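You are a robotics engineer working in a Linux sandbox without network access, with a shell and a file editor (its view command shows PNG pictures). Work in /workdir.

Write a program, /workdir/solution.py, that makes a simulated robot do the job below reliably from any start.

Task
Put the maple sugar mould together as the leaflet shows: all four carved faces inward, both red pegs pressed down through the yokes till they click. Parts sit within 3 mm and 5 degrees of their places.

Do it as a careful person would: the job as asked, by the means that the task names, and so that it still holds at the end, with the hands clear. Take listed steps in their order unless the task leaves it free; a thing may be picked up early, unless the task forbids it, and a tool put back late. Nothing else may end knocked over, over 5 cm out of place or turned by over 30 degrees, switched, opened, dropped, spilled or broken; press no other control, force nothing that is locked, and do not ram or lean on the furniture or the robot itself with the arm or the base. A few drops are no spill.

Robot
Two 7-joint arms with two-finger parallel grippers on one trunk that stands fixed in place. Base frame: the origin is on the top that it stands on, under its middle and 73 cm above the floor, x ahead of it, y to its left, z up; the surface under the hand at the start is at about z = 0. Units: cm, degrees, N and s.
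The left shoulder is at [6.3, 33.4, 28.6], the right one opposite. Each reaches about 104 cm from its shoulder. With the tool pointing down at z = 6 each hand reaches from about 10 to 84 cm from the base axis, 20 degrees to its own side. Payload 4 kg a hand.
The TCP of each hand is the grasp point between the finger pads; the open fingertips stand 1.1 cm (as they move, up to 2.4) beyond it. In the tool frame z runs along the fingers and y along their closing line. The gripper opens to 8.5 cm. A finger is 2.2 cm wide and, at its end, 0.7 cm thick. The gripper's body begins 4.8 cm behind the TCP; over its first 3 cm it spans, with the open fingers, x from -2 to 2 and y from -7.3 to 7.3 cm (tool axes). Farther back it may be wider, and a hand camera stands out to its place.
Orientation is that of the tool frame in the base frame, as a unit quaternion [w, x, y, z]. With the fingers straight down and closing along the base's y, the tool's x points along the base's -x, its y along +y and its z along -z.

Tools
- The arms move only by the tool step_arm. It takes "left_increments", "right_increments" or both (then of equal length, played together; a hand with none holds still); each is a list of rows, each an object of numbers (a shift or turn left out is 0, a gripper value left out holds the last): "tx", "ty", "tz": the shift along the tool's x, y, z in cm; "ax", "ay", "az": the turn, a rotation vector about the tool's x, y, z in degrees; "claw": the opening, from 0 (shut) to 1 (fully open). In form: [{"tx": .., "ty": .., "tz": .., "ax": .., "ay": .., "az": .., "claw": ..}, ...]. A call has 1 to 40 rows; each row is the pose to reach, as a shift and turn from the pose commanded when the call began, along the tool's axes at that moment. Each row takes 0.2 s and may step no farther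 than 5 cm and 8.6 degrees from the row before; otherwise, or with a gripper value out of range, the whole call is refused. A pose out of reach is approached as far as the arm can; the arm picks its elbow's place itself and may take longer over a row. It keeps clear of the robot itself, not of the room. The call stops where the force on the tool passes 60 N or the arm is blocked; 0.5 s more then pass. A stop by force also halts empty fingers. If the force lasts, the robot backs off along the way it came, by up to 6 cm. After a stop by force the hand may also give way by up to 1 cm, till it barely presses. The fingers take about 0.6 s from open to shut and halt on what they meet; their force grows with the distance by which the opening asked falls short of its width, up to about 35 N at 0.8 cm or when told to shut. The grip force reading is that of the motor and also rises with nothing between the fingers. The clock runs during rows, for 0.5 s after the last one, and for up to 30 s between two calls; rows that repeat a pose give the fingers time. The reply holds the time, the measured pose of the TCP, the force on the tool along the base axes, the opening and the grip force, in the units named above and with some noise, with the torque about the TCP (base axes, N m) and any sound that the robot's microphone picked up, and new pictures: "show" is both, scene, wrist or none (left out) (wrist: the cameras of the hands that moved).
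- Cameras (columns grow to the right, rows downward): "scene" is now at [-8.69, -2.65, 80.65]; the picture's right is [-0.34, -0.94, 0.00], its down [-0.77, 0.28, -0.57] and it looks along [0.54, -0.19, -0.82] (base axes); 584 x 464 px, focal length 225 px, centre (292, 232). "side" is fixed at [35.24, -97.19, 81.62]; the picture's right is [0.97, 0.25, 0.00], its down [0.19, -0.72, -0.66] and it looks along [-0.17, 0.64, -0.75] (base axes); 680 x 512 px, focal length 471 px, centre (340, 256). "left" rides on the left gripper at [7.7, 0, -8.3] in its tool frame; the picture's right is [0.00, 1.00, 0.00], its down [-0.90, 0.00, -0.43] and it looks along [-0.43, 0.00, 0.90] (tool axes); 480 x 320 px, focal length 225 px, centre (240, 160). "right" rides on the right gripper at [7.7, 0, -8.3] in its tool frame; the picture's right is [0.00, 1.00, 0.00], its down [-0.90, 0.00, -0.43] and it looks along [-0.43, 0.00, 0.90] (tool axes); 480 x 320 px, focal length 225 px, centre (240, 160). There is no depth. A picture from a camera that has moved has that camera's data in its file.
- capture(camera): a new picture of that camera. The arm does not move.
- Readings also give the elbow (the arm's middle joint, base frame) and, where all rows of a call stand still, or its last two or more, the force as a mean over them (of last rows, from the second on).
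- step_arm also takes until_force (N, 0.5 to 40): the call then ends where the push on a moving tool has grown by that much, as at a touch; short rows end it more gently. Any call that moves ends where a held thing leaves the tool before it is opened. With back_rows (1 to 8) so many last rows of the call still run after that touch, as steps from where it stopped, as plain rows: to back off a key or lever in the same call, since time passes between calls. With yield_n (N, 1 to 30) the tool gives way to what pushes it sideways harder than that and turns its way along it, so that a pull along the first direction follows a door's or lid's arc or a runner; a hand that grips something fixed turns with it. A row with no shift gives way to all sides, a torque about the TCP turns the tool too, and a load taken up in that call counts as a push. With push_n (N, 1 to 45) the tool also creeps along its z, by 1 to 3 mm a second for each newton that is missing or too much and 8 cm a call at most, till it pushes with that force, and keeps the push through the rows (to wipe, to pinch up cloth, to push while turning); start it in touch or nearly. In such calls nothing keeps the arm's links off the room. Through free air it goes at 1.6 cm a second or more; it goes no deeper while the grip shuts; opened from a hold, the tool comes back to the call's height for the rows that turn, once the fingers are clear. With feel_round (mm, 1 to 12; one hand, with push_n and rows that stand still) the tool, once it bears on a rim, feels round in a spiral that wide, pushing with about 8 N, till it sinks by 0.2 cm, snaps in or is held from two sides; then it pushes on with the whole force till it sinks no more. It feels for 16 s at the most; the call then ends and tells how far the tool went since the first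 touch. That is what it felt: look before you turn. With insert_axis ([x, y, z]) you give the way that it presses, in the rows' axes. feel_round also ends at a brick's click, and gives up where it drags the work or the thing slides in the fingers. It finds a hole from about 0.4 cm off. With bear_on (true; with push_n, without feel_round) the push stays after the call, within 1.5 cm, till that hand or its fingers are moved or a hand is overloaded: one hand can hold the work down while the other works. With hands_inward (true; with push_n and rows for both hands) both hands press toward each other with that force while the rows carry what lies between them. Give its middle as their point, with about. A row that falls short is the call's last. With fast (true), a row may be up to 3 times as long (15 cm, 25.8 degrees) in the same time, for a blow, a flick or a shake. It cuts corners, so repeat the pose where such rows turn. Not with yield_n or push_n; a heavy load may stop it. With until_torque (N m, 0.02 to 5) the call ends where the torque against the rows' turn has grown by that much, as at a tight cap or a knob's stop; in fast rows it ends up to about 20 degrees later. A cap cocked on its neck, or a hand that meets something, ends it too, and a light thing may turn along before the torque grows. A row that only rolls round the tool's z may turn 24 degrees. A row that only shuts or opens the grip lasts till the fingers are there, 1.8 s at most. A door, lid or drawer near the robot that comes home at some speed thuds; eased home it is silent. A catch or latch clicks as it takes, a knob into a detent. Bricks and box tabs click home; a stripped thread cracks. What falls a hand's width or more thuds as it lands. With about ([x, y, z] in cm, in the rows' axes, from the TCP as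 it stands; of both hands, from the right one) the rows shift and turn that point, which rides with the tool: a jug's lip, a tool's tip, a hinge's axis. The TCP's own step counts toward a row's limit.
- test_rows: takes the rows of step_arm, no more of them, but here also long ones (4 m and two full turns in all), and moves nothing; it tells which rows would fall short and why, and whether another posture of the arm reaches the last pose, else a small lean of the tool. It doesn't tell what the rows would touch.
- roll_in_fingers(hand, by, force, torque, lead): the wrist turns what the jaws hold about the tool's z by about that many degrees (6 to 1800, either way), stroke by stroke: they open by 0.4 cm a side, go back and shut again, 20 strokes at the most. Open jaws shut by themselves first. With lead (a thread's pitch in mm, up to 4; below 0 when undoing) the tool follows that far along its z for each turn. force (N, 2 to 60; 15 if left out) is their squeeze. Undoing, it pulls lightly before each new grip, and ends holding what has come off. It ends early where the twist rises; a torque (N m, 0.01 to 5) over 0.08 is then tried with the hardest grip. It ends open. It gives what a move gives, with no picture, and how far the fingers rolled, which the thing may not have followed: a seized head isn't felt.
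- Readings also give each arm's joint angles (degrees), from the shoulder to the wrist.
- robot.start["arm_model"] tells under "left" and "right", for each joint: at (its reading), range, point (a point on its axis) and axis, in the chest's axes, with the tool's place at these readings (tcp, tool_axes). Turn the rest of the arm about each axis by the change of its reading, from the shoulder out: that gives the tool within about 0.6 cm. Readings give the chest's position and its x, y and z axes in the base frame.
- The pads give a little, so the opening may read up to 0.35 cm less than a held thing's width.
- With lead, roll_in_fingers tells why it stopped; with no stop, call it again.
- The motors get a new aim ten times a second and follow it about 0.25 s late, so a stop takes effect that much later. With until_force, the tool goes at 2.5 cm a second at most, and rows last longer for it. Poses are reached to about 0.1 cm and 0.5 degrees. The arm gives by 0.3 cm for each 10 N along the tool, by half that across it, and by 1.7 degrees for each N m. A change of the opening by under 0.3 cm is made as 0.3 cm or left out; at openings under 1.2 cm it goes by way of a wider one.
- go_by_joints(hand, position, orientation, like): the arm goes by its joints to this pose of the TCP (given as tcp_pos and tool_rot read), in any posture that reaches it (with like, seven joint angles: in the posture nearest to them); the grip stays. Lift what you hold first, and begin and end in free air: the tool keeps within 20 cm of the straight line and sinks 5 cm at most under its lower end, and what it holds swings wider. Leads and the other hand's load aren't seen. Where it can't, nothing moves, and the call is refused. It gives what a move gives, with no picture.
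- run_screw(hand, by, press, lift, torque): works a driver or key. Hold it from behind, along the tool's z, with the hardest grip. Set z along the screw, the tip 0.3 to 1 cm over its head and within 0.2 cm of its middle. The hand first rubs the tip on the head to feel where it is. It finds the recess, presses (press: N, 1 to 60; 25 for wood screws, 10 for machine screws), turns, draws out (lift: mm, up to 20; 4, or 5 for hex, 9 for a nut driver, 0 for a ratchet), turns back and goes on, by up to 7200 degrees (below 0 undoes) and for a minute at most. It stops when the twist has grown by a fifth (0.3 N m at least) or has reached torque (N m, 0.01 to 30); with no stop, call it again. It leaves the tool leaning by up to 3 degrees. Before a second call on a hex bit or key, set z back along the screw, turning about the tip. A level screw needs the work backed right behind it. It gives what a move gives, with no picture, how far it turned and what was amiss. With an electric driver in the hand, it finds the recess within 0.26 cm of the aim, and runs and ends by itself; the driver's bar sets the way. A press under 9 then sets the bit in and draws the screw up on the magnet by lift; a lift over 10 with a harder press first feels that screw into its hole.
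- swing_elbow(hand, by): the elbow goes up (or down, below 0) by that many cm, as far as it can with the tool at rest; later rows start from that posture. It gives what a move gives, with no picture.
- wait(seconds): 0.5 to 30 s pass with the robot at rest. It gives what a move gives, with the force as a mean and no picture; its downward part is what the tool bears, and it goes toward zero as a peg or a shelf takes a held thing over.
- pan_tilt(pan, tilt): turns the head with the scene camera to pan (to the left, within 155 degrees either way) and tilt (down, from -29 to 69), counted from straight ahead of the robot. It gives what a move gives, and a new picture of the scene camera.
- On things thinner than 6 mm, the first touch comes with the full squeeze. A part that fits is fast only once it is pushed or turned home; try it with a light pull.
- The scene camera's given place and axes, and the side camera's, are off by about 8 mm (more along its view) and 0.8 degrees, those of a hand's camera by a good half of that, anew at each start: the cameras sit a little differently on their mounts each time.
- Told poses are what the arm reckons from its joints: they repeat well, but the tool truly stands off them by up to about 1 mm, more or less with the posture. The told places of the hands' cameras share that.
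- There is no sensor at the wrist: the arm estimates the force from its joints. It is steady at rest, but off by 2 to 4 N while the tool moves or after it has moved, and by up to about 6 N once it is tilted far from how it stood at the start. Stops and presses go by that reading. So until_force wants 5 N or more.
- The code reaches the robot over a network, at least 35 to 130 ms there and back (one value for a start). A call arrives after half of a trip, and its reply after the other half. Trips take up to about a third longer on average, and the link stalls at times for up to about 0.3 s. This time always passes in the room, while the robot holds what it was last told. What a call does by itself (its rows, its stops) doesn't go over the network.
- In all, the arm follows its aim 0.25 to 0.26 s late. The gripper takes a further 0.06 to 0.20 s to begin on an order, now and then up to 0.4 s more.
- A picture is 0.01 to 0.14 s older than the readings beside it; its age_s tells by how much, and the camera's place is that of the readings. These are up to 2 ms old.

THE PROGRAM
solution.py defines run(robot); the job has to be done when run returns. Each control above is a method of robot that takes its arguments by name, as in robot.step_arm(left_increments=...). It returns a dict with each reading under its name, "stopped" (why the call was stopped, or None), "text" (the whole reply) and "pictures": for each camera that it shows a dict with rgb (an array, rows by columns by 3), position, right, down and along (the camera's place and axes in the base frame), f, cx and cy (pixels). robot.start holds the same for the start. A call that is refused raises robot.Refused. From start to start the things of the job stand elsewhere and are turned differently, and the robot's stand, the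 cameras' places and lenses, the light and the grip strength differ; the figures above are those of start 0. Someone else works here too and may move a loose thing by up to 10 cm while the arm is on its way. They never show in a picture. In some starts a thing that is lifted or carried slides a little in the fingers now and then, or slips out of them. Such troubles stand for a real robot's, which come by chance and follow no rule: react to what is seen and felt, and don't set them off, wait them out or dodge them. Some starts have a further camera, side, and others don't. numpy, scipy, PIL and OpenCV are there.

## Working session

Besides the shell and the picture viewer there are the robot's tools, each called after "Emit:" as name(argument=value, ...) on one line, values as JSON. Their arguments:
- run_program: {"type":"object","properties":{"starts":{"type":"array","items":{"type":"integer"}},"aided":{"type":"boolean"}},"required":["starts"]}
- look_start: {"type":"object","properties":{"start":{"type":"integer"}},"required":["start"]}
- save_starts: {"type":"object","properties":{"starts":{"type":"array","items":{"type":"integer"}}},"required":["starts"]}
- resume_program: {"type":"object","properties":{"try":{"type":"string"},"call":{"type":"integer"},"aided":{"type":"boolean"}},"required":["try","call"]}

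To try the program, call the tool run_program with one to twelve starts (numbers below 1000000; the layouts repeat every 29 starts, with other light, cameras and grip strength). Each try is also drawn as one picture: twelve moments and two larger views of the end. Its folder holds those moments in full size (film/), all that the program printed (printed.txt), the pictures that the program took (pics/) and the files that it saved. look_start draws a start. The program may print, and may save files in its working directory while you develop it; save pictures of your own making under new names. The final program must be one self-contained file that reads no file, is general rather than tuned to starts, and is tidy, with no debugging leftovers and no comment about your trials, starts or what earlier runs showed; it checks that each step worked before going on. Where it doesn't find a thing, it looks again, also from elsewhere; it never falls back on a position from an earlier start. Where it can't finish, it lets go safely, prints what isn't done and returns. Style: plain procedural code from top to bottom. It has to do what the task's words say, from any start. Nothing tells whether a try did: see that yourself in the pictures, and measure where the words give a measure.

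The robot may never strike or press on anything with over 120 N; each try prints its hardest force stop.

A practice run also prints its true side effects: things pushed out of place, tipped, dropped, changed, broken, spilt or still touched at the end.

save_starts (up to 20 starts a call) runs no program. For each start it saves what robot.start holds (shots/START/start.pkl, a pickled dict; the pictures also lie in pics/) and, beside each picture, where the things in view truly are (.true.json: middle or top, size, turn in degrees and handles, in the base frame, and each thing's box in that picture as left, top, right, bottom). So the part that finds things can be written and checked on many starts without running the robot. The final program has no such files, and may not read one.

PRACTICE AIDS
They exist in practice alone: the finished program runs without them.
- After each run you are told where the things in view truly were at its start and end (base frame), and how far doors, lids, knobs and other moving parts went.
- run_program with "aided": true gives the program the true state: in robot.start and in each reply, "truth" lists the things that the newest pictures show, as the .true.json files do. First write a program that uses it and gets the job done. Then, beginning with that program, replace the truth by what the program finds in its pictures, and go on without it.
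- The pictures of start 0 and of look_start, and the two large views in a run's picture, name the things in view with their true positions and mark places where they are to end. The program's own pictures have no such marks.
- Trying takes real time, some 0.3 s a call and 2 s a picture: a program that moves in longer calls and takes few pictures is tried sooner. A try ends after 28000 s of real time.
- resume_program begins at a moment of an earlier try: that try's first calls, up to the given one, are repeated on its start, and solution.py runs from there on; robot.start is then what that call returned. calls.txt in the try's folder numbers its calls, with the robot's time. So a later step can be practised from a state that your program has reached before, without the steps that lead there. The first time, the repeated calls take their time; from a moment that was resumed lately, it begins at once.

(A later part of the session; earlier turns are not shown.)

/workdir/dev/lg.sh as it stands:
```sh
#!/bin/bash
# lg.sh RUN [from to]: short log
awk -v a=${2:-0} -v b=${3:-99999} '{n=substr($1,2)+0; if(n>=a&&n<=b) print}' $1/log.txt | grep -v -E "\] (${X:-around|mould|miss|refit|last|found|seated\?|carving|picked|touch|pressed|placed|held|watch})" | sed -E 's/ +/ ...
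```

Emit:
run_program(starts=[1,24,4,5,6,7,8,9,10,12,14,15])

```text
start 1: the program ran to its end; ended at 783 s after 384 calls; force stops 0; side effects: none; picture: runs/011_start1/film.png
truly, at the start (base frame, cm): mould base middle [22.1, 14.3, 1.1], turned -32.0 degrees; mould side middle [20.3, 36.8, 3.3], turned -80.0 degrees; mould end middle [10.6, -3.0, 3.9], turned -63.0 degrees; notched yoke middle [3.0, -21.8, 1.5], turned 74.0 degrees; mould side middle [32.4, 44.7, 3.3], turned -88.0 degrees; mould end middle [24.3, -24.9, 3.9], turned -97.0 degrees; notched yoke middle [19.5, -39.7, 1.5], turned 93.0 degrees; locking peg middle [33.3, -27.5, 5.3], turned 84.0 degrees; locking peg middle [32.8, -32.5, 5.3], turned 84.0 degrees; water pitcher middle [46.2, 7.9, 9.5], turned 120.0 degrees; plastic tumbler middle [49.0, -28.0, 5.3], turned 90.0 degrees; plastic tumbler middle [46.0, -19.0, 5.3], turned 90.0 degrees; plastic tumbler middle [49.0, -10.0, 5.3], turned 90.0 degrees; peg block middle [33.0, -30.0, 1.6], turned -96.0 degrees; leaflet middle [49.7, 43.9, 13.3], turned -95.0 degrees
truly, at the end (base frame, cm): mould base middle [22.1, 14.3, 1.1], turned -32.0 degrees; mould side middle [23.8, 17.2, 4.7], turned -32.0 degrees; mould end middle [26.3, 11.7, 6.1], turned -122.0 degrees; notched yoke middle [28.4, 10.3, 7.5], turned -32.0 degrees; mould side middle [20.2, 11.5, 4.7], turned 148.0 degrees; mould end middle [17.8, 17.0, 6.1], turned 58.0 degrees; notched yoke middle [15.7, 18.3, 7.5], turned 148.0 degrees; locking peg middle [28.4, 10.4, 6.1], turned 148.0 degrees; locking peg middle [15.7, 18.2, 6.1], turned 148.0 degrees; leaflet middle [49.7, 43.9, 13.3], turned -95.0 degrees; peg block middle [33.0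, -30.0, 1.6], turned -97.0 degrees; plastic tumbler middle [49.0, -28.0, 5.3], turned 90.0 degrees
The mould is together.

start 24: the program ran to its end; ended at 842 s after 385 calls; force stops 0; side effects: none; picture: runs/011_start24/film.png
truly, at the start (base frame, cm): mould base middle [18.8, -4.3, 1.1], turned 91.0 degrees; mould side middle [22.4, 32.3, 3.3], turned -125.0 degrees; mould end middle [33.5, -21.4, 3.9], turned -121.0 degrees; notched yoke middle [29.3, -51.9, 1.5], turned -34.0 degrees; mould side middle [31.1, 24.6, 3.3], turned -90.0 degrees; mould end middle [27.1, -37.0, 3.9], turned -57.0 degrees; notched yoke middle [7.1, -15.6, 1.5], turned 27.0 degrees; locking peg middle [37.5, -37.9, 5.3], turned 80.0 degrees; locking peg middle [36.7, -42.8, 5.3], turned 80.0 degrees; water pitcher middle [51.2, -7.1, 9.5], turned 120.0 degrees; plastic tumbler middle [51.0, -34.0, 5.3], turned 90.0 degrees; peg block middle [37.1, -40.3, 1.6], turned -100.0 degrees; plastic tumbler middle [54.0, -43.0, 5.3], turned 90.0 degrees; plastic tumbler middle [54.0, -25.0, 5.3], turned 90.0 degrees; leaflet middle [51.6, 28.1, 13.3], turned -98.0 degrees
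truly, at the end (base frame, cm): mould base middle [18.9, -4.2, 1.1], turned 91.0 degrees; mould side middle [15.5, -4.2, 4.7], turned 91.0 degrees; mould end middle [19.1, -9.2, 6.1], turned -179.0 degrees; notched yoke middle [18.8, 3.4, 7.5], turned -89.0 degrees; mould side middle [22.3, -4.1, 4.7], turned -89.0 degrees; mould end middle [18.9, 0.8, 6.1], turned 1.0 degrees; notched yoke middle [19.1, -11.6, 7.5], turned -89.0 degrees; locking peg middle [18.8, 3.3, 6.1], turned 91.0 degrees; locking peg middle [19.1, -11.7, 6.1], turned 91.0 degrees; peg block middle [37.1, -40.3, 1.6], turned -100.0 degrees; cubby 11 door middle [17.9, 87.1, 37.8], turned to 0.0 degrees (shut 0.0, open 95.0); plastic tumbler middle [54.0, -43.0, 5.3], turned 90.0 degrees; plastic tumbler middle [51.0, -34.0, 5.3], turned 90.0 degrees; leaflet middle [51.6, 28.1, 13.3], turned -98.0 degrees; cubby 12 door middle [47.9, 87.1, 37.8], turned to 0.0 degrees (shut 0.0, open 95.0)
truly, parts that move: cubby 12 door turns from 0 (shut) to 95 (open) degrees: 0 at the start, 0 to 0 on the way, 0 at the end; cubby 11 door turns from 0 (shut) to 95 (open) degrees: 0 at the start, 0 to 0 on the way, 0 at the end
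The mould is together.

start 4: the program ran to its end; ended at 837 s after 385 calls; force stops 0; side effects: none; picture: runs/011_start4/film.png
truly, at the start (base frame, cm): mould base middle [33.4, 11.8, 1.1], turned -86.0 degrees; mould side middle [26.4, 34.6, 3.3], turned -72.0 degrees; mould end middle [12.7, -16.4, 3.9], turned -111.0 degrees; notched yoke middle [21.5, 6.7, 1.5], turned 149.0 degrees; mould side middle [36.7, 41.6, 3.3], turned -99.0 degrees; mould end middle [26.7, -20.6, 3.9], turned -89.0 degrees; notched yoke middle [19.5, -27.9, 1.5], turned 43.0 degrees; locking peg middle [42.0, -22.7, 5.3], turned 60.0 degrees; locking peg middle [39.5, -27.0, 5.3], turned 60.0 degrees; plastic tumbler middle [51.0, -24.0, 5.3], turned 90.0 degrees; water pitcher middle [51.2, 2.9, 9.5], turned 120.0 degrees; plastic tumbler middle [54.0, -33.0, 5.3], turned 90.0 degrees; plastic tumbler middle [54.0, -15.0, 5.3], turned 90.0 degrees; peg block middle [40.8, -24.8, 1.6], turned -120.0 degrees; leaflet middle [53.6, 40.4, 13.3], turned -86.0 degrees
truly, at the end (base frame, cm): mould base middle [33.4, 12.0, 1.1], turned -86.0 degrees; mould side middle [30.0, 11.8, 4.7], turned 94.0 degrees; mould end middle [33.0, 17.0, 6.1], turned 4.0 degrees; notched yoke middle [32.8, 19.4, 7.5], turned -86.0 degrees; mould side middle [36.8, 12.2, 4.7], turned -86.0 degrees; mould end middle [33.8, 7.0, 6.1], turned -176.0 degrees; notched yoke middle [33.9, 4.5, 7.5], turned -86.0 degrees; locking peg middle [32.8, 19.4, 6.1], turned 94.0 degrees; locking peg middle [33.9, 4.5, 6.1], turned 95.0 degrees; leaflet middle [53.6, 40.4, 13.3], turned -86.0 degrees; plastic tumbler middle [54.0, -33.0, 5.3], turned 90.0 degrees; peg block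 middle [40.8, -24.8, 1.6], turned -120.0 degrees
The mould is together.

start 5: the program ran to its end; ended at 1118 s after 485 calls; force stops 0; side effects: none; picture: runs/011_start5/film.png
truly, at the start (base frame, cm): mould base middle [20.2, 8.0, 1.1], turned -89.0 degrees; mould side middle [23.1, 36.4, 3.3], turned -102.0 degrees; mould end middle [25.9, -17.9, 3.9], turned -119.0 degrees; notched yoke middle [18.6, -35.1, 1.5], turned 128.0 degrees; mould side middle [28.7, 34.0, 3.3], turned -89.0 degrees; mould end middle [30.1, -26.1, 3.9], turned -93.0 degrees; notched yoke middle [10.3, -22.4, 1.5], turned -45.0 degrees; locking peg middle [33.3, -38.6, 5.3], turned 92.0 degrees; locking peg middle [33.4, -43.6, 5.3], turned 92.0 degrees; water pitcher middle [46.2, -2.1, 9.5], turned 120.0 degrees; plastic tumbler middle [49.0, -38.0, 5.3], turned 90.0 degrees; plastic tumbler middle [46.0, -29.0, 5.3], turned 90.0 degrees; plastic tumbler middle [49.0, -20.0, 5.3], turned 90.0 degrees; peg block middle [33.4, -41.1, 1.6], turned -88.0 degrees; leaflet middle [44.4, 33.9, 13.3], turned -99.0 degrees
truly, at the end (base frame, cm): mould base middle [20.2, 8.1, 1.1], turned -89.0 degrees; mould side middle [23.6, 8.2, 4.7], turned -89.0 degrees; mould end middle [20.1, 13.1, 6.1], turned 1.0 degrees; notched yoke middle [20.4, 0.6, 7.5], turned 91.0 degrees; mould side middle [16.8, 8.0, 4.7], turned 91.0 degrees; mould end middle [20.3, 3.1, 6.1], turned -179.0 degrees; notched yoke middle [20.0, 15.6, 7.5], turned -89.0 degrees; locking peg middle [20.0, 15.5, 6.1], turned -89.0 degrees; locking peg middle [20.4, 0.6, 6.1], turned 91.0 degrees; leaflet middle [44.4, 33.9, 13.3], turned -99.0 degrees; peg block middle [33.4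, -41.1, 1.6], turned -88.0 degrees; plastic tumbler middle [49.0, -38.0, 5.3], turned 90.0 degrees; plastic tumbler middle [46.0, -29.0, 5.3], turned 90.0 degrees; cubby 12 door middle [42.9, 92.1, 37.8], turned to 0.0 degrees (shut 0.0, open 95.0)
truly, parts that move: cubby 11 door turns from 0 (shut) to 95 (open) degrees: 0 at the start, 0 to 0 on the way, 0 at the end; cubby 12 door turns from 0 (shut) to 95 (open) degrees: 0 at the start, 0 to 0 on the way, 0 at the end
The mould is together.

start 6: the program ran to its end; ended at 1179 s after 455 calls; force stops 0; side effects: none; picture: runs/011_start6/film.png
truly, at the start (base frame, cm): mould base middle [21.6, 23.4, 1.1], turned -90.0 degrees; mould side middle [10.0, 52.7, 3.3], turned -110.0 degrees; mould end middle [17.0, -2.2, 3.9], turned -73.0 degrees; notched yoke middle [30.7, 3.3, 1.5], turned -96.0 degrees; mould side middle [34.0, 48.8, 3.3], turned -90.0 degrees; mould end middle [9.2, -12.8, 3.9], turned -117.0 degrees; notched yoke middle [27.5, -28.6, 1.5], turned 110.0 degrees; locking peg middle [32.8, -16.3, 5.3], turned 89.0 degrees; locking peg middle [32.7, -21.3, 5.3], turned 89.0 degrees; leaflet middle [49.6, 52.1, 13.3], turned -88.0 degrees; plastic tumbler middle [46.0, -9.0, 5.3], turned 90.0 degrees; plastic tumbler middle [49.0, 0.0, 5.3], turned 90.0 degrees; plastic tumbler middle [49.0, -18.0, 5.3], turned 90.0 degrees; water pitcher middle [46.2, 17.9, 9.5], turned 120.0 degrees; peg block middle [32.8, -18.8, 1.6], turned -91.0 degrees
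truly, at the end (base frame, cm): mould base middle [21.6, 23.6, 1.1], turned -90.0 degrees; mould side middle [18.2, 23.5, 4.7], turned 90.0 degrees; mould end middle [21.6, 28.6, 6.1], turned 0.0 degrees; notched yoke middle [21.6, 31.0, 7.5], turned 90.0 degrees; mould side middle [25.0, 23.5, 4.7], turned -90.0 degrees; mould end middle [21.6, 18.6, 6.1], turned -180.0 degrees; notched yoke middle [21.6, 16.0, 7.5], turned -90.0 degrees; locking peg middle [21.6, 16.0, 6.1], turned 90.0 degrees; locking peg middle [21.6, 31.0, 6.1], turned -89.0 degrees; leaflet middle [49.6, 52.1, 13.3], turned -88.0 degrees; water pitcher middle [46.2, 17.9, 9.5], turned 120.0 degrees
The mould is together.

start 7: the program ran to its end; ended at 867 s after 416 calls; force stops 0; side effects: none; picture: runs/011_start7/film.png
truly, at the start (base frame, cm): mould base middle [18.1, 10.1, 1.1], turned -165.0 degrees; mould side middle [21.3, 46.7, 3.3], turned -114.0 degrees; mould end middle [21.7, -13.8, 3.9], turned -83.0 degrees; notched yoke middle [9.3, -9.8, 1.5], turned -97.0 degrees; mould side middle [30.2, 36.5, 3.3], turned -91.0 degrees; mould end middle [20.6, -21.7, 3.9], turned -63.0 degrees; notched yoke middle [35.8, -35.2, 1.5], turned 47.0 degrees; locking peg middle [33.9, -22.0, 5.3], turned 56.0 degrees; locking peg middle [31.1, -26.1, 5.3], turned 56.0 degrees; water pitcher middle [46.2, 7.9, 9.5], turned 120.0 degrees; plastic tumbler middle [49.0, -28.0, 5.3], turned 90.0 degrees; plastic tumbler middle [46.0, -19.0, 5.3], turned 90.0 degrees; plastic tumbler middle [49.0, -10.0, 5.3], turned 90.0 degrees; peg block middle [32.5, -24.1, 1.6], turned -124.0 degrees; leaflet middle [45.3, 43.7, 13.3], turned -86.0 degrees
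truly, at the end (base frame, cm): mould base middle [18.5, 10.3, 1.1], turned -165.0 degrees; mould side middle [19.4, 7.0, 4.7], turned -165.0 degrees; mould end middle [13.7, 9.0, 6.1], turned 105.0 degrees; notched yoke middle [25.8, 12.1, 7.5], turned -165.0 degrees; mould side middle [17.7, 13.6, 4.7], turned 14.0 degrees; mould end middle [23.4, 11.5, 6.1], turned -75.0 degrees; notched yoke middle [11.3, 8.3, 7.5], turned -165.0 degrees; locking peg middle [11.3, 8.3, 6.1], turned 14.0 degrees; locking peg middle [25.8, 12.1, 6.1], turned 15.0 degrees; leaflet middle [45.3, 43.7, 13.3], turned -86.0 degrees; plastic tumbler middle [49.0, -28.0, 5.3], turned 90.0 degrees; peg block middle [32.5, -24.1, 1.6], turned -124.0 degrees
The mould is together.

start 8: the program ran to its end; ended at 1897 s after 585 calls; force stops 0; side effects: none; picture: runs/011_start8/film.png
truly, at the start (base frame, cm): mould base middle [15.7, 10.6, 1.1], turned -87.0 degrees; mould side middle [21.9, 34.3, 3.3], turned -75.0 degrees; mould end middle [23.3, -20.6, 3.9], turned -113.0 degrees; notched yoke middle [18.6, -12.7, 1.5], turned -106.0 degrees; mould side middle [36.5, 30.4, 3.3], turned -59.0 degrees; mould end middle [27.9, -27.7, 3.9], turned -90.0 degrees; notched yoke middle [36.5, -20.8, 1.5], turned -144.0 degrees; locking peg middle [36.7, -30.9, 5.3], turned 74.0 degrees; locking peg middle [35.3, -35.7, 5.3], turned 74.0 degrees; water pitcher middle [51.2, -2.1, 9.5], turned 120.0 degrees; plastic tumbler middle [51.0, -29.0, 5.3], turned 90.0 degrees; plastic tumbler middle [54.0, -20.0, 5.3], turned 90.0 degrees; plastic tumbler middle [54.0, -38.0, 5.3], turned 90.0 degrees; leaflet middle [55.5, 34.8, 13.3], turned -86.0 degrees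; peg block middle [36.0, -33.3, 1.6], turned -106.0 degrees
truly, at the end (base frame, cm): mould base middle [15.7, 10.6, 1.1], turned -87.0 degrees; mould side middle [12.3, 10.5, 4.7], turned 93.0 degrees; mould end middle [16.0, 5.6, 6.1], turned -178.0 degrees; notched yoke middle [18.6, -12.7, 1.5], turned -106.0 degrees; mould side middle [19.1, 10.8, 4.7], turned -88.0 degrees; mould end middle [31.2, -29.2, 2.3], turned -99.0 degrees; notched yoke middle [36.5, -20.8, 1.5], turned -144.0 degrees; locking peg middle [36.7, -30.9, 5.3], turned 74.0 degrees; locking peg middle [35.3, -35.7, 5.3], turned 74.0 degrees; peg block middle [36.0, -33.3, 1.6], turned -106.0 degrees; leaflet middle [55.5, 34.8, 13.3], turned -86.0 degrees; plastic tumbler middle [54.0, -38.0, 5.3], turned 90.0 degrees; plastic tumbler middle [51.0, -29.0, 5.3], turned 90.0 degrees; cubby 11 door middle [17.9, 92.1, 37.8], turned to 0.0 degrees (shut 0.0, open 95.0)
truly, parts that move: cubby 11 door turns from 0 (shut) to 95 (open) degrees: 0 at the start, 0 to 0 on the way, 0 at the end
Not done: 1 of the 2 ends not in place.
Not done: 2 of the 2 yokes not in place.
Not done: 2 of the 2 pegs not in place.

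start 9: the program ran to its end; ended at 1703 s after 527 calls; force stops 0; side effects: none; picture: runs/011_start9/film.png
truly, at the start (base frame, cm): mould base middle [16.3, -14.8, 1.1], turned 14.0 degrees; mould side middle [21.2, 12.1, 3.3], turned -68.0 degrees; mould end middle [19.2, -37.1, 3.9], turned -115.0 degrees; notched yoke middle [4.4, -51.5, 1.5], turned -158.0 degrees; mould side middle [29.7, 17.2, 3.3], turned -100.0 degrees; mould end middle [32.4, -40.2, 3.9], turned -89.0 degrees; notched yoke middle [19.0, -61.8, 1.5], turned -164.0 degrees; locking peg middle [35.9, -48.2, 5.3], turned 63.0 degrees; locking peg middle [33.6, -52.7, 5.3], turned 63.0 degrees; plastic tumbler middle [49.0, -58.0, 5.3], turned 90.0 degrees; plastic tumbler middle [46.0, -49.0, 5.3], turned 90.0 degrees; peg block middle [34.8, -50.4, 1.6], turned -117.0 degrees; plastic tumbler middle [49.0, -40.0, 5.3], turned 90.0 degrees; water pitcher middle [46.2, -22.1, 9.5], turned 120.0 degrees; leaflet middle [49.6, 16.5, 13.3], turned -84.0 degrees
truly, at the end (base frame, cm): mould base middle [16.4, -14.9, 1.1], turned 14.0 degrees; mould side middle [15.5, -11.6, 4.7], turned 14.0 degrees; mould end middle [21.3, -13.7, 6.1], turned -76.0 degrees; notched yoke middle [4.4, -51.5, 1.5], turned -158.0 degrees; mould side middle [17.2, -18.2, 4.7], turned -166.0 degrees; mould end middle [28.3, -47.8, 0.7], turned -31.0 degrees; notched yoke middle [19.0, -61.8, 1.5], turned -164.0 degrees; locking peg middle [35.9, -48.2, 5.3], turned 63.0 degrees; locking peg middle [33.7, -52.7, 5.3], turned 63.0 degrees; cubby 12 door middle [42.9, 72.1, 37.8], turned to 0.0 degrees (shut 0.0, open 95.0); cubby 11 door middle [12.9, 72.1, 37.8], turned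 to 0.0 degrees (shut 0.0, open 95.0); peg block middle [34.8, -50.5, 1.6], turned -117.0 degrees; plastic tumbler middle [46.0, -49.0, 5.3], turned 90.0 degrees; plastic tumbler middle [49.0, -58.0, 5.3], turned 90.0 degrees; plastic tumbler middle [49.0, -40.0, 5.3], turned 90.0 degrees; water pitcher middle [46.2, -22.1, 9.5], turned 120.0 degrees
truly, parts that move: cubby 12 door turns from 0 (shut) to 95 (open) degrees: 0 at the start, 0 to 0 on the way, 0 at the end; cubby 11 door turns from 0 (shut) to 95 (open) degrees: 0 at the start, 0 to 0 on the way, 0 at the end
Not done: 1 of the 2 ends not in place.
Not done: 2 of the 2 yokes not in place.
Not done: 2 of the 2 pegs not in place.

start 10: the program ran to its end; ended at 895 s after 483 calls; force stops 0; side effects: none; picture: runs/011_start10/film.png
truly, at the start (base frame, cm): mould base middle [22.5, 17.7, 1.1], turned -166.0 degrees; mould side middle [23.6, 40.9, 3.3], turned -90.0 degrees; mould end middle [12.2, -17.6, 3.9], turned -122.0 degrees; notched yoke middle [19.4, -6.0, 1.5], turned 89.0 degrees; mould side middle [33.3, 40.8, 3.3], turned -122.0 degrees; mould end middle [16.3, -25.3, 3.9], turned -65.0 degrees; notched yoke middle [21.1, -44.9, 1.5], turned -128.0 degrees; locking peg middle [33.9, -23.4, 5.3], turned 90.0 degrees; locking peg middle [33.9, -28.4, 5.3], turned 90.0 degrees; plastic tumbler middle [51.0, -24.0, 5.3], turned 90.0 degrees; water pitcher middle [51.2, 2.9, 9.5], turned 120.0 degrees; plastic tumbler middle [54.0, -15.0, 5.3], turned 90.0 degrees; plastic tumbler middle [54.0, -33.0, 5.3], turned 90.0 degrees; peg block middle [33.9, -25.9, 1.6], turned -90.0 degrees; leaflet middle [54.7, 39.5, 13.3], turned -97.0 degrees
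truly, at the end (base frame, cm): mould base middle [22.6, 17.7, 1.1], turned -166.0 degrees; mould side middle [21.7, 21.0, 4.7], turned 14.0 degrees; mould end middle [27.4, 18.9, 6.1], turned -76.0 degrees; notched yoke middle [29.8, 19.5, 7.5], turned 14.0 degrees; mould side middle [23.4, 14.4, 4.7], turned -166.0 degrees; mould end middle [17.7, 16.5, 6.1], turned 104.0 degrees; notched yoke middle [15.2, 15.9, 7.5], turned -166.0 degrees; locking peg middle [15.2, 15.9, 6.1], turned 14.0 degrees; locking peg middle [29.8, 19.4, 6.1], turned 32.0 degrees; leaflet middle [54.7, 39.5, 13.3], turned -97.0 degrees; peg block middle [33.9, -25.9, 1.6], turned -90.0 degrees; plastic tumbler middle [54.0, -33.0, 5.3], turned 90.0 degrees
The mould is together.

start 12: the program ran to its end; ended at 834 s after 433 calls; force stops 0; side effects: none; picture: runs/011_start12/film.png
truly, at the start (base frame, cm): mould base middle [14.8, -9.7, 1.1], turned 82.0 degrees; mould side middle [16.5, 15.1, 3.3], turned -64.0 degrees; mould end middle [16.1, -31.8, 3.9], turned -119.0 degrees; notched yoke middle [30.4, -32.7, 1.5], turned -89.0 degrees; mould side middle [25.6, 16.2, 3.3], turned -98.0 degrees; mould end middle [13.4, -47.7, 3.9], turned -121.0 degrees; notched yoke middle [38.0, -42.2, 1.5], turned 3.0 degrees; locking peg middle [30.4, -50.6, 5.3], turned 86.0 degrees; locking peg middle [30.0, -55.6, 5.3], turned 86.0 degrees; water pitcher middle [51.2, -17.1, 9.5], turned 120.0 degrees; plastic tumbler middle [54.0, -53.0, 5.3], turned 90.0 degrees; leaflet middle [49.2, 22.0, 13.3], turned -91.0 degrees; plastic tumbler middle [51.0, -44.0, 5.3], turned 90.0 degrees; peg block middle [30.2, -53.1, 1.6], turned -94.0 degrees; plastic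 tumbler middle [54.0, -35.0, 5.3], turned 90.0 degrees
truly, at the end (base frame, cm): mould base middle [14.8, -9.9, 1.1], turned 82.0 degrees; mould side middle [11.5, -9.4, 4.7], turned 82.0 degrees; mould end middle [14.2, -14.9, 6.1], turned 172.0 degrees; notched yoke middle [13.8, -17.3, 7.5], turned -98.0 degrees; mould side middle [18.2, -10.4, 4.7], turned -98.0 degrees; mould end middle [15.5, -5.0, 6.1], turned -8.0 degrees; notched yoke middle [15.9, -2.4, 7.5], turned 82.0 degrees; locking peg middle [15.9, -2.5, 6.1], turned -98.0 degrees; locking peg middle [13.8, -17.2, 6.1], turned -98.0 degrees; cubby 11 door middle [17.9, 77.1, 37.8], turned to 0.0 degrees (shut 0.0, open 95.0); cubby 12 door middle [47.9, 77.1, 37.8], turned to 0.0 degrees (shut 0.0, open 95.0); peg block middle [30.2, -53.1, 1.6], turned -94.0 degrees; plastic tumbler middle [51.0, -44.0, 5.3], turned 90.0 degrees; plastic tumbler middle [54.0, -53.0, 5.3], turned 90.0 degrees; plastic tumbler middle [54.0, -35.0, 5.3], turned 90.0 degrees; leaflet middle [49.2, 22.0, 13.3], turned -91.0 degrees
truly, parts that move: cubby 12 door turns from 0 (shut) to 95 (open) degrees: 0 at the start, 0 to 0 on the way, 0 at the end; cubby 11 door turns from 0 (shut) to 95 (open) degrees: 0 at the start, 0 to 0 on the way, 0 at the end; cubby 7 door turns from 0 (shut) to 95 (open) degrees: 0 at the start, 0 to 0 on the way, 0 at the end
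The mould is together.

start 14: the program ran to its end; ended at 1285 s after 1098 calls; force stops 0; side effects: none; picture: runs/011_start14/film.png
truly, at the start (base frame, cm): mould base middle [20.8, 4.3, 1.1], turned -170.0 degrees; mould side middle [19.3, 30.2, 3.3], turned -101.0 degrees; mould end middle [30.7, -30.6, 3.9], turned -80.0 degrees; notched yoke middle [22.2, -40.0, 1.5], turned -176.0 degrees; mould side middle [31.1, 23.0, 3.3], turned -59.0 degrees; mould end middle [19.9, -27.3, 3.9], turned -121.0 degrees; notched yoke middle [26.2, -18.2, 1.5], turned 0.0 degrees; locking peg middle [33.2, -43.7, 5.3], turned 117.0 degrees; locking peg middle [35.5, -48.2, 5.3], turned 117.0 degrees; water pitcher middle [51.2, -7.1, 9.5], turned 120.0 degrees; plastic tumbler middle [51.0, -34.0, 5.3], turned 90.0 degrees; peg block middle [34.4, -46.0, 1.6], turned -63.0 degrees; plastic tumbler middle [54.0, -43.0, 5.3], turned 90.0 degrees; plastic tumbler middle [54.0, -25.0, 5.3], turned 90.0 degrees; leaflet middle [53.8, 29.9, 13.3], turned -100.0 degrees
truly, at the end (base frame, cm): mould base middle [20.7, 4.1, 1.1], turned -170.0 degrees; mould side middle [21.3, 0.7, 4.7], turned 10.0 degrees; mould end middle [38.2, -24.0, 3.9], turned 0.0 degrees; notched yoke middle [22.2, -40.0, 1.5], turned -176.0 degrees; mould side middle [20.1, 7.5, 4.7], turned 10.0 degrees; mould end middle [31.9, 36.0, 3.9], turned -30.0 degrees; notched yoke middle [26.2, -18.2, 1.5], turned 0.0 degrees; locking peg middle [33.2, -43.7, 5.3], turned 117.0 degrees; locking peg middle [35.5, -48.2, 5.3], turned 117.0 degrees; peg block middle [34.4, -46.0, 1.6], turned -63.0 degrees; cubby 11 door middle [17.9, 87.1, 37.8], turned to 0.0 degrees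 (shut 0.0, open 95.0); plastic tumbler middle [54.0, -43.0, 5.3], turned 90.0 degrees; plastic tumbler middle [51.0, -34.0, 5.3], turned 90.0 degrees; leaflet middle [53.8, 29.9, 13.3], turned -100.0 degrees; cubby 12 door middle [47.9, 87.1, 37.8], turned to 0.0 degrees (shut 0.0, open 95.0)
truly, parts that move: cubby 12 door turns from 0 (shut) to 95 (open) degrees: 0 at the start, 0 to 0 on the way, 0 at the end; cubby 11 door turns from 0 (shut) to 95 (open) degrees: 0 at the start, 0 to 0 on the way, 0 at the end
Not done: 2 of the 2 ends not in place.
Not done: 2 of the 2 yokes not in place.
Not done: 2 of the 2 pegs not in place.

start 15: the program ran to its end; ended at 826 s after 379 calls; force stops 0; side effects: none; picture: runs/011_start15/film.png
truly, at the start (base frame, cm): mould base middle [22.3, 2.6, 1.1], turned -162.0 degrees; mould side middle [21.9, 26.7, 3.3], turned -109.0 degrees; mould end middle [30.3, -21.4, 3.9], turned -50.0 degrees; notched yoke middle [19.7, -10.2, 1.5], turned -74.0 degrees; mould side middle [35.5, 27.6, 3.3], turned -99.0 degrees; mould end middle [17.1, -39.3, 3.9], turned -70.0 degrees; notched yoke middle [7.0, -19.4, 1.5], turned -12.0 degrees; locking peg middle [36.4, -29.4, 5.3], turned 126.0 degrees; locking peg middle [39.4, -33.5, 5.3], turned 126.0 degrees; water pitcher middle [51.2, -7.1, 9.5], turned 120.0 degrees; leaflet middle [54.1, 27.4, 13.3], turned -84.0 degrees; plastic tumbler middle [51.0, -34.0, 5.3], turned 90.0 degrees; peg block middle [37.9, -31.4, 1.6], turned -54.0 degrees; plastic tumbler middle [54.0, -43.0, 5.3], turned 90.0 degrees; plastic tumbler middle [54.0, -25.0, 5.3], turned 90.0 degrees
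truly, at the end (base frame, cm): mould base middle [22.4, 2.7, 1.1], turned -162.0 degrees; mould side middle [21.3, 6.0, 4.7], turned 18.0 degrees; mould end middle [27.1, 4.3, 6.1], turned -72.0 degrees; notched yoke middle [29.5, 5.0, 7.5], turned 18.0 degrees; mould side middle [23.4, -0.5, 4.7], turned -162.0 degrees; mould end middle [17.6, 1.2, 6.1], turned 108.0 degrees; notched yoke middle [15.2, 0.4, 7.5], turned 18.0 degrees; locking peg middle [15.2, 0.4, 6.1], turned 18.0 degrees; locking peg middle [29.4, 5.0, 6.1], turned 18.0 degrees; cubby 11 door middle [17.9, 87.1, 37.8], turned to 0.0 degrees (shut 0.0, open 95.0); peg block middle [37.9, -31.4, 1.6], turned -54.0 degrees; plastic tumbler middle [54.0, -43.0, 5.3], turned 90.0 degrees; plastic tumbler middle [51.0, -34.0, 5.3], turned 90.0 degrees; cubby 12 door middle [47.9, 87.1, 37.8], turned to 0.0 degrees (shut 0.0, open 95.0); leaflet middle [54.1, 27.4, 13.3], turned -84.0 degrees
truly, parts that move: cubby 12 door turns from 0 (shut) to 95 (open) degrees: 0 at the start, 0 to 0 on the way, 0 at the end; cubby 11 door turns from 0 (shut) to 95 (open) degrees: 0 at the start, 0 to 0 on the way, 0 at the end
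The mould is together.
```

```bash
cd /workdir && ls runs/011_start14; for s in 8 9 14; do echo == $s; W=170 dev/lg.sh runs/011_start$s | grep -v "\] down" | head -60; done
```

```text
calls.txt
film
film.png
log.txt
pics
pics.pkl
printed.txt
solution.py
states.pkl
== 8
[102 287s] STOP go_by_joints stopped (left hand): the held thing left the tool; the commanded pose is now the measured one
[102 287s] SOUND heard: thud
[102 287s] FAILED
[175 531s] STOP row 6 (right hand): the held thing left the tool; the commanded pose is now the measured one
[175 531s] FAILED
[286 852s] STOP row 4 (left hand): the held thing left the tool; the commanded pose is now the measured one
[286 852s] FAILED
[381 1123s] NO PLAN end
[381 1123s] FAILED
[434 1302s] NO PLAN end
[434 1302s] FAILED
[484 1489s] NO PLAN end
[484 1489s] FAILED
[534 1685s] NO PLAN end
[534 1685s] FAILED
[584 1878s] NO PLAN end
[584 1878s] FAILED
[585 1897s] cpu 236.350
== 9
[140 320s] SLID [ 0.026 0.012 -0.222 0.01 0.653 -0.017] 0.582 0.511 240.200 85
[146 336s] STOP row 22 (left hand)
[167 375s] STOP row 6 (right hand): the held thing left the tool; the commanded pose is now the measured one
[167 375s] FAILED
[226 568s] NO PLAN end
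[226 568s] FAILED
[276 755s] NO PLAN end
[276 755s] FAILED
[326 943s] NO PLAN end
[326 943s] FAILED
[376 1124s] NO PLAN end
[376 1124s] FAILED
[426 1314s] NO PLAN end
[426 1314s] FAILED
[476 1500s] NO PLAN end
[476 1500s] FAILED
[526 1683s] NO PLAN end
[526 1683s] FAILED
[527 1702s] cpu 168.453
== 14
[107 297s] SLID [-0.001 0.037 0.091 -0.019 0.577 -0.114] 0.808 0.808 410.100 1
[144 384s] SLID [ 0.056 0.022 0.076 0.04 -0.688 0.023] 0.610 0.610 523.800 85
[153 404s] STOP row 3 (right hand)
[184 470s] STOP row 9 (left hand)
[194 476s] STOP row 8 (left hand)
[204 483s] STOP row 8 (left hand)
[214 490s] STOP row 9 (left hand)
[224 497s] STOP row 9 (left hand)
[234 503s] STOP row 9 (left hand)
[244 510s] STOP row 10 (left hand)
[254 517s] STOP row 10 (left hand)
[264 524s] STOP row 9 (left hand)
[274 531s] STOP row 8 (left hand)
[279 533s] FAILED
[287 554s] SLID [ 0.141 0.014 -0.146 0.011 -0.362 0.042] 0.715 0.715 229.000 1
[295 561s] STOP row 9 (left hand)
[305 568s] STOP row 9 (left hand)
[315 574s] STOP row 8 (left hand)
[325 581s] STOP row 9 (left hand)
[335 588s] STOP row 8 (left hand)
[345 595s] STOP row 8 (left hand)
[355 601s] STOP row 8 (left hand)
[365 608s] STOP row 9 (left hand)
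[375 615s] STOP row 9 (left hand)
[385 623s] STOP row 10 (left hand)
[390 624s] FAILED
[406 654s] STOP row 9 (left hand)
[416 661s] STOP row 8 (left hand)
[426 668s] STOP row 8 (left hand)
[436 675s] STOP row 9 (left hand)
[446 682s] STOP row 9 (left hand)
[456 689s] STOP row 8 (left hand)
[466 696s] STOP row 8 (left hand)
[476 703s] STOP row 9 (left hand)
[486 710s] STOP row 8 (left hand)
[496 716s] STOP row 8 (left hand)
[501 718s] FAILED
[517 747s] STOP row 9 (left hand)
[527 753s] STOP row 9 (left hand)
[537 760s] STOP row 8 (left hand)
[547 767s] STOP row 9 (left hand)
[557 774s] STOP row 7 (left hand)
[567 781s] STOP row 9 (left hand)
[577 788s] STOP row 8 (left hand)
[587 795s] STOP row 7 (left hand)
[597 802s] STOP row 8 (left hand)
[607 809s] STOP row 9 (left hand)
[612 811s] FAILED
[615 812s] plan end left 14.346 [ -0.052 -0.01 7.255 0.009 -179.426 -0.036] stage [ 32. 36. 0. 0. 0. -30.]
[622 839s] STOP row 13 (left hand)
[622 839s] put down 0.074
[650 890s] STOP row 9 (left hand)
[660 898s] STOP row 9 (left hand)
[670 905s] STOP row 10 (left hand)
[680 911s] STOP row 6 (left hand)
[690 919s] STOP row 10 (left hand)
[700 926s] STOP row 10 (left hand)
[710 933s] STOP row 8 (left hand)
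[720 940s] STOP row 9 (left hand)
[730 946s] STOP row 8 (left hand)
```

```bash
cd /workdir && X=zzz W=170 dev/lg.sh runs/011_start14 36 135 | grep -v "miss\|around\|last"; grep -h "carving" runs/011_start*/log.txt | cut -c1-70 | awk '{printf "%s %s %s %s %s %s| ", $4,$5,$6,$7,$8,$9} END{print ""}'
```

```text
[36 107s] found side [((0.9), 2632, [19.3, 30.2, 0.0, -0.0, 0.0, -100.8]), ((0.86), 4733, [31.1, 22.9, -0.0, 0.0, -0.0, -58.8])]
[36 107s] found block [((0.87), 795, [34.4, -46.0, 0.0, -0.0, -0.0, -62.6])]
[36 107s] found end [((0.9), 1581, [30.7, -30.6, 0.0, 0.0, -0.0, -80.4]), ((0.89), 1272, [19.9, -27.4, 0.0, 0.0, -0.0, -120.1])]
[36 107s] found yoke [((0.93), 1997, [26.1, -18.3, -0.0, 0.0, -0.0, -90.2]), ((0.95), 1066, [22.2, -40.1, 0.0, 0.0, 0.0, -86.0])]
[36 107s] found peg [ 33.145 -43.819 9.345] [ 33.191 -43.869 0.602 -0.001 -0.001 -62.616] 0.000
[36 107s] found peg [ 35.546 -48.272 9.33 ] [ 35.491 -48.309 0.602 -0.001 -0.001 -62.616] 0.000
[54 167s] found side [((0.9), 4149, [19.3, 30.2, 0.0, -0.0, 0.0, -100.7]), ((0.87), 6579, [31.1, 23.0, -0.0, 0.1, -0.1, -58.7])]
[54 167s] found block [((0.92), 724, [34.3, -46.1, 0.0, -0.0, -0.0, -62.6])]
[54 167s] found end [((0.9), 1713, [30.7, -30.7, 0.0, 0.0, -0.0, -80.2]), ((0.87), 1592, [19.8, -27.4, 0.0, 0.0, -0.0, -120.0])]
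[54 167s] found yoke [((0.93), 2789, [26.1, -18.3, -0.0, 0.0, -0.0, -90.3]), ((0.95), 1087, [22.2, -40.1, 0.0, 0.0, 0.0, -86.0])]
[54 167s] found peg [ 33.148 -43.824 9.353] [ 33.199 -43.874 0.604 -0.003 -0.002 -62.631] 0.000
[54 167s] found peg [ 35.546 -48.275 9.33 ] [ 35.497 -48.314 0.604 -0.003 -0.002 -62.631] 0.000
[65 207s] carving side [0. 0.04] 25
[65 207s] carving side [1.209 0.041] 22
[68 216s] carving end [ 0.627 -0.03 ] 23
[68 216s] carving end [ 0.86 -0.072] 22
[77 247s] carving side [0.048 0. ] 3
[77 247s] plan side right 0.530 [ 0. 0. 6.298 -180. 0. 0. ] mould [20.173 7.618 1.399 -0.021 0.016 9.49 ]
[84 266s] refit side [-0.037 -0.045 0.001 0. 0.001 0.118] 0.939 292.500
[86 270s] refit side [ 0.018 -0.004 0.001 -0. 0.002 -0.018] 0.935 273.900
[88 273s] refit side [ 0.006 0.007 -0. -0.001 -0.001 -0.023] 0.933 225.000
[89 274s] picked [ 0.036 -0.017 0.005 0.028 0.024 0.048] 1.480
[93 282s] watch 22 98.657
[96 289s] held [-0.003 0.034 0.03 -0.015 0.336 -0.049] 0.844 0.844 502.100 1
[96 289s] mould [((0.9), 742), ((0.9), 508)] [-0.001 0.036 -0.009 -0.019 0.278 -0.067]
[99 291s] held [-0.004 0.034 0.042 -0.035 0.474 -0.081] 0.849 0.849 515.800 1
[99 291s] mould [((0.82), 630), ((0.9), 517)] [-0.003 0.035 0.013 -0.043 0.388 -0.088]
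[102 292s] held [-0.003 0.034 0.079 -0.013 0.498 -0.092] 0.885 0.885 505.700 1
[102 292s] mould [((0.81), 555), ((0.94), 510)] [-0.003 0.032 0.062 -0.017 0.411 -0.071]
[107 297s] SLID [-0.001 0.037 0.091 -0.019 0.577 -0.114] 0.808 0.808 410.100 1
[107 297s] mould [((0.78), 549), ((0.85), 415)] [-0. 0.035 0.004 -0.018 -0.025 -0.108]
[107 297s] down 0 [-0.015 0.017 -0.016 -0.056 -0.148 0.161] 0.011 [0.6 0.5 0.5]
[112 302s] seated? side [-0.02 -0.024 0.043 -0.549 -0.152 0.179] 0.904 0.908 597.300
[125 338s] carving side [0.023 0. ] 3
[125 338s] plan side right 64.973 [ -3.039 0. 6.24 -178.46 0. -23.495] mould [ 21.318 0.824 1.421 0.007 -0.046 -170.417]
[132 358s] refit side [ 0.051 0.087 0. -0.001 0.001 0.801] 0.823 311.300
[134 362s] refit side [-0.006 -0.004 0.001 -0. 0.001 -0.049] 0.716 267.100
side [1.082 0.051] 22  | side [ 1.327 -0.011] 22 | end [ 0.795 -0.092] 22 | end [ 0.642 -0.04 ] 23| side [0.565 0.03 ] 22 | side [ 0.946 -0.041] 22 | end [ 0.593 -0.051] 23 | end [ 0.856 -0.072] 24 | side [1.229 0.005] 22  | side [1.091 0.045] 22  | end [ 0.753 -0.031] 22 | end [ 0.969 -0.088] 23 | side [0. 0.04] 25  | side [1.209 0.041] 22  | end [ 0.627 -0.03 ] 23| end [ 0.86 -0.072] 22 | side [0.048 0. ] 3 | side [0.023 0. ] 3 | side [0.215 0.031] 25  | side [0.799 0. ] 22 | end [ 0.759 -0.023] 22 | end [ 0.89 -0.095] 23 | side [1.06 0.04] 24  | side [ 0.959 -0.011] 22 | end [ 0.819 -0.016] 22 | end [ 0.688 -0.089] 23 | side [0.989 0. ] 22 | side [0.94 0.017] 22  | end [ 0.661 -0.022] 23 | end [ 0.785 -0.038] 22 | side [1.198 0.036] 23  | side [1.171 0.02 ] 22 | end [ 0.833 -0.037] 22 | end [ 0.785 -0.023] 22 | side [1.117 0.032] 23  | side [ 0.719 -0.008] 22 | end [ 0.753 -0.083] 23 | end [ 0.687 -0.044] 23 | side [1.318 0.032] 23  | side [0.948 0.01 ] 23 | end [ 0.675 -0.011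] 22 | end [ 0.316 -0.072] 24 | side [1.222 0.046] 22  | side [1.324 0.014] 22  | end [ 0.778 -0.038] 22 | end [ 0.731 -0.046] 22 | side [1.221 0.022] 25  | end [ 0.821 -0.049] 25 | end [ 0.855 -0.03 ] 25| side [1.253 0.023] 25  | end [ 0.81 -0.028] 25 | end [ 0.721 -0.054] 25 | end [ 0.726 -0.04 ] 25| side [0.925 0.007] 22  | side [0.94 0.015] 22  | end [ 0.734 -0.07 ] 22| end [ 0.902 -0.021] 23 | end [ 1. -1.] 25 | end [ 1. -1.] 0 | end [ 1. -1.] 22 | end [ 1. -1.] 0 | end [ 1. -1.] 22 | end [ 1. -1.] 0 | end [ 1. -1.] 22 | end [ 1. -1.] 0 | end [ 1. -1.] 22 | end [ 1. -1.] 0 | end [ 1. -1.] 22 | end [ 1. -1.] 0 | end [ 1. -1.] 22 | end [ 1. -1.] 0 | 
```

```bash
cd /workdir && export OMP_NUM_THREADS=1; X=zzz W=200 dev/lg.sh runs/011_start9 160 230 | grep -v "miss\|around\|last"; X=zzz W=200 dev/lg.sh runs/011_start8 95 385 | grep -v "miss\|around\|last\|refit\|mould \[(\|held \[\|found block\|found peg\|found yoke"; python3 dev/see.py runs/011_start9 220 223 -s 1.2; cp /tmp/a.png /tmp/b.png;  python3 dev/see.py runs/011_start8 375 378 -s 1.2; python3 -c "
import cv2,numpy as np;cv2.imwrite('/tmp/a.png',np.vstack([cv2.imread('/tmp/b.png'),cv2.imread('/tmp/a.png')]))"
```

```text
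[160 364s] refit end [ 0.016 0.008 -0. 0.001 0.002 2.556] 0.880 140.700
[162 368s] refit end [-0.028 -0.004 -0. 0.001 0.001 0.108] 0.816 132.600
[164 371s] refit end [-0.068 0.013 -0. 0.001 -0. 0.107] 0.732 125.200
[165 372s] picked [-0.041 -0.037 0.044 0.285 0.024 -0.126] 1.390
[167 375s] STOP row 6 (right hand): the held thing left the tool; the commanded pose is now the measured one
[167 375s] FAILED
[204 487s] seated? end [ 0.166 0.032 -0.068 -0.123 -1.015 0.417] 0.865 0.880 804.700
[204 487s] found side []
[204 487s] found block [((0.85), 635, [34.9, -50.6, 0.0, 0.0, -0.0, -116.5])]
[204 487s] found end [((0.88), 872, [30.3, -44.6, 0.7, 87.7, -23.5, -23.5]), ((0.4), 646, [11.5, -16.2, 1.9, 0.7, -0.2, 104.4])]
[204 487s] found yoke [((0.76), 634, [19.1, -62.1, 0.0, 0.0, 0.0, -74.4]), ((0.72), 670, [4.5, -51.7, -0.0, -0.0, 0.0, -68.5])]
[204 487s] found peg [ 35.967 -48.36 9.424] [ 35.997 -48.393 0.608 0.001 -0.018 -116.49 ] 0.000
[204 487s] found peg [ 33.674 -52.98 9.332] [ 33.767 -52.868 0.609 0.001 -0.018 -116.49 ] 0.000
[226 568s] seated? end [ 0.072 0.093 0.017 0.372 -0.129 0.385] 0.832 0.816 1615.500
[226 568s] found side []
[226 568s] found block [((0.86), 1056, [34.9, -50.6, 0.0, 0.0, -0.0, -116.6])]
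[226 568s] found end [((0.84), 1889, [30.3, -44.6, 0.7, 87.7, -23.8, -23.8])]
[226 568s] found yoke [((0.77), 1071, [4.4, -51.6, -0.0, -0.0, 0.0, -68.5]), ((0.75), 786, [19.1, -62.1, 0.0, -0.0, 0.0, -74.4])]
[226 568s] found peg [ 35.957 -48.331 9.388] [ 36.012 -48.368 0.613 0.004 -0.035 -116.547] 0.000
[226 568s] found peg [ 33.704 -52.929 9.296] [ 33.777 -52.841 0.614 0.004 -0.035 -116.547] 0.000
[226 568s] carving end [ 1. -1.] 25
[226 568s] carving end [ 1. -1.] 0
[226 568s] NO PLAN end
[226 568s] FAILED
[99 282s] picked [-0.026 0.027 0.091 0.097 0.036 0.196] 1.470
[102 287s] STOP go_by_joints stopped (left hand): the held thing left the tool; the commanded pose is now the measured one
[102 287s] SOUND heard: thud
[102 287s] FAILED
[138 387s] seated? side [ 0.029 0.005 -0.012 -0.079 -0.029 -0.092] 0.909 0.908 2773.500
[138 387s] found side [((0.88), 4766, [33.7, 22.5, -0.0, 0.0, -0.0, -67.6]), ((0.29), 2663, [19.1, 10.7, 1.3, 0.0, -0.4, -87.5])]
[138 387s] found end [((0.9), 1825, [23.3, -20.7, 0.0, 0.0, -0.0, -112.4]), ((0.9), 1393, [27.9, -27.9, 0.0, -0.0, -0.0, -89.6])]
[164 496s] seated? side [ 0.014 0.029 0.02 0.03 0.037 -0.055] 0.926 0.924 6190.100
[164 496s] found side [((0.87), 8286, [33.7, 22.5, -0.0, 0.1, -0.1, -67.5])]
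[164 496s] found end [((0.89), 2291, [23.3, -20.7, 0.0, 0.0, -0.1, -112.1]), ((0.89), 1472, [27.9, -27.9, 0.0, 0.0, -0.0, -89.5])]
[164 496s] carving side [1.221 0.022] 25
[164 496s] carving end [ 0.821 -0.049] 25
[164 496s] carving end [ 0.855 -0.03 ] 25
[164 496s] plan side right 0.643 [ 0. 0. 6.298 0. 180. 0. ] mould [ 19.082 10.73 1.389 -0.045 -0.031 -87.44 ]
[174 528s] picked [ 0.022 0.007 0.077 0.175 -0.062 0.006] 1.470
[175 531s] STOP row 6 (right hand): the held thing left the tool; the commanded pose is now the measured one
[175 531s] FAILED
[212 649s] seated? side [ 0.032 -0.001 0.012 -0.113 -0.057 -0.121] 0.907 0.908 2817.600
[212 649s] found side [((0.88), 4778, [33.8, 22.4, -0.0, 0.0, -0.0, -67.9]), ((0.29), 2855, [19.1, 10.7, 1.3, -0.8, 0.9, 92.3])]
[212 649s] found end [((0.91), 1397, [27.9, -27.8, 0.0, 0.0, -0.1, -89.7]), ((0.89), 1814, [23.3, -20.7, 0.0, 0.0, -0.1, -112.4])]
[240 750s] seated? side [ 0.017 0.035 0.024 0.063 -0.029 -0.088] 0.917 0.917 5865.400
[240 750s] found side [((0.87), 7802, [33.9, 22.4, 0.0, 0.1, -0.1, -67.8])]
[240 750s] found end [((0.91), 1457, [27.9, -27.9, 0.0, 0.0, -0.1, -89.8]), ((0.9), 1995, [23.3, -20.7, 0.0, 0.1, -0.1, -112.2])]
[240 750s] carving side [1.253 0.023] 25
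[240 750s] carving end [ 0.81 -0.028] 25
[240 750s] carving end [ 0.721 -0.054] 25
[240 750s] plan side right 8.824 [ 0. 0. 6.298 -180. 0. 0. ] mould [ 19.089 10.731 1.385 -0.083 -0.042 -87.418]
[250 792s] picked [-0.034 0.03 0.045 -0.22 0.325 -0.152] 1.470
[254 800s] watch 28 86.148
[268 817s] down 0 [-0.015 0.001 0.018 -0.028 0.012 -0.063] 0.020 [ 0.5 -0.6 3.6]
[273 823s] seated? side [ 0.095 0.066 0.012 0.379 -0.229 -0.229] 0.897 0.905 826.000
[273 823s] seated? side [-0.066 -0.105 0.044 -1.067 0.122 -0.12 ] 0.936 0.937 603.400
[273 823s] plan end left 0.365 [ 0. 0. 7.399 -180. 0. 0. ] mould [ 15.865 5.518 2.192 -0.062 -0.12 -177.409]
[284 849s] picked [-0.068 -0.072 -0.003 0.13 -0.254 -0.027] 1.410
[286 852s] STOP row 4 (left hand): the held thing left the tool; the commanded pose is now the measured one
[286 852s] FAILED
[323 954s] seated? side [ 0.026 0.03 0.015 0.202 -0.012 -0.062] 0.916 0.909 2808.300
[323 954s] seated? side [-0.032 0.031 -0.014 0.472 0.098 -0.058] 0.926 0.927 2569.600
[323 954s] found side []
[323 954s] found end [((0.89), 1811, [23.3, -20.7, 0.0, 0.0, -0.0, -112.3]), ((0.46), 775, [15.6, 15.6, 2.0, 0.7, -0.7, 2.4]), ((0.46), 631, [16.0, 5.4, 2.1, 0.4, -2.4, -177.4])]
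[350 1051s] seated? side [ 0.014 0.029 0.03 0.046 0. -0.05 ] 0.917 0.912 5220.300
[350 1051s] seated? side [-0.013 0.026 0.023 0.447 0.023 -0.075] 0.931 0.933 4964.900
[350 1051s] found side []
[350 1051s] found end [((0.87), 2480, [23.3, -20.7, 0.0, -0.0, -0.0, -112.5]), ((0.39), 1792, [27.4, -28.8, 0.7, 73.5, 62.3, 62.3]), ((0.39), 1183, [16.0, 5.6, 2.1, 1.1, -0.3, -177.4])]
[350 1051s] carving end [ 0.726 -0.04 ] 25
[350 1051s] plan end left 0.285 [ 0. 0. 7.399 0. 180. 0. ] mould [ 15.913 5.619 2.191 -0.07 -0.14 -177.471]
[359 1092s] picked [-0.092 -0.012 -0.002 0.016 0.156 -0.093] 1.410
[362 1100s] watch 24 103.514
[376 1118s] down 0 [ 0.015 -0.003 0.039 -0.015 -0.235 -0.339] 0.051 [-0.9 -0.5 6.5]
[381 1123s] seated? end [ 0.202 -0.245 -0.05 -1.667 -1.173 -0.667] 0.913 0.940 193.000
[381 1123s] NO PLAN end
[381 1123s] FAILED
```

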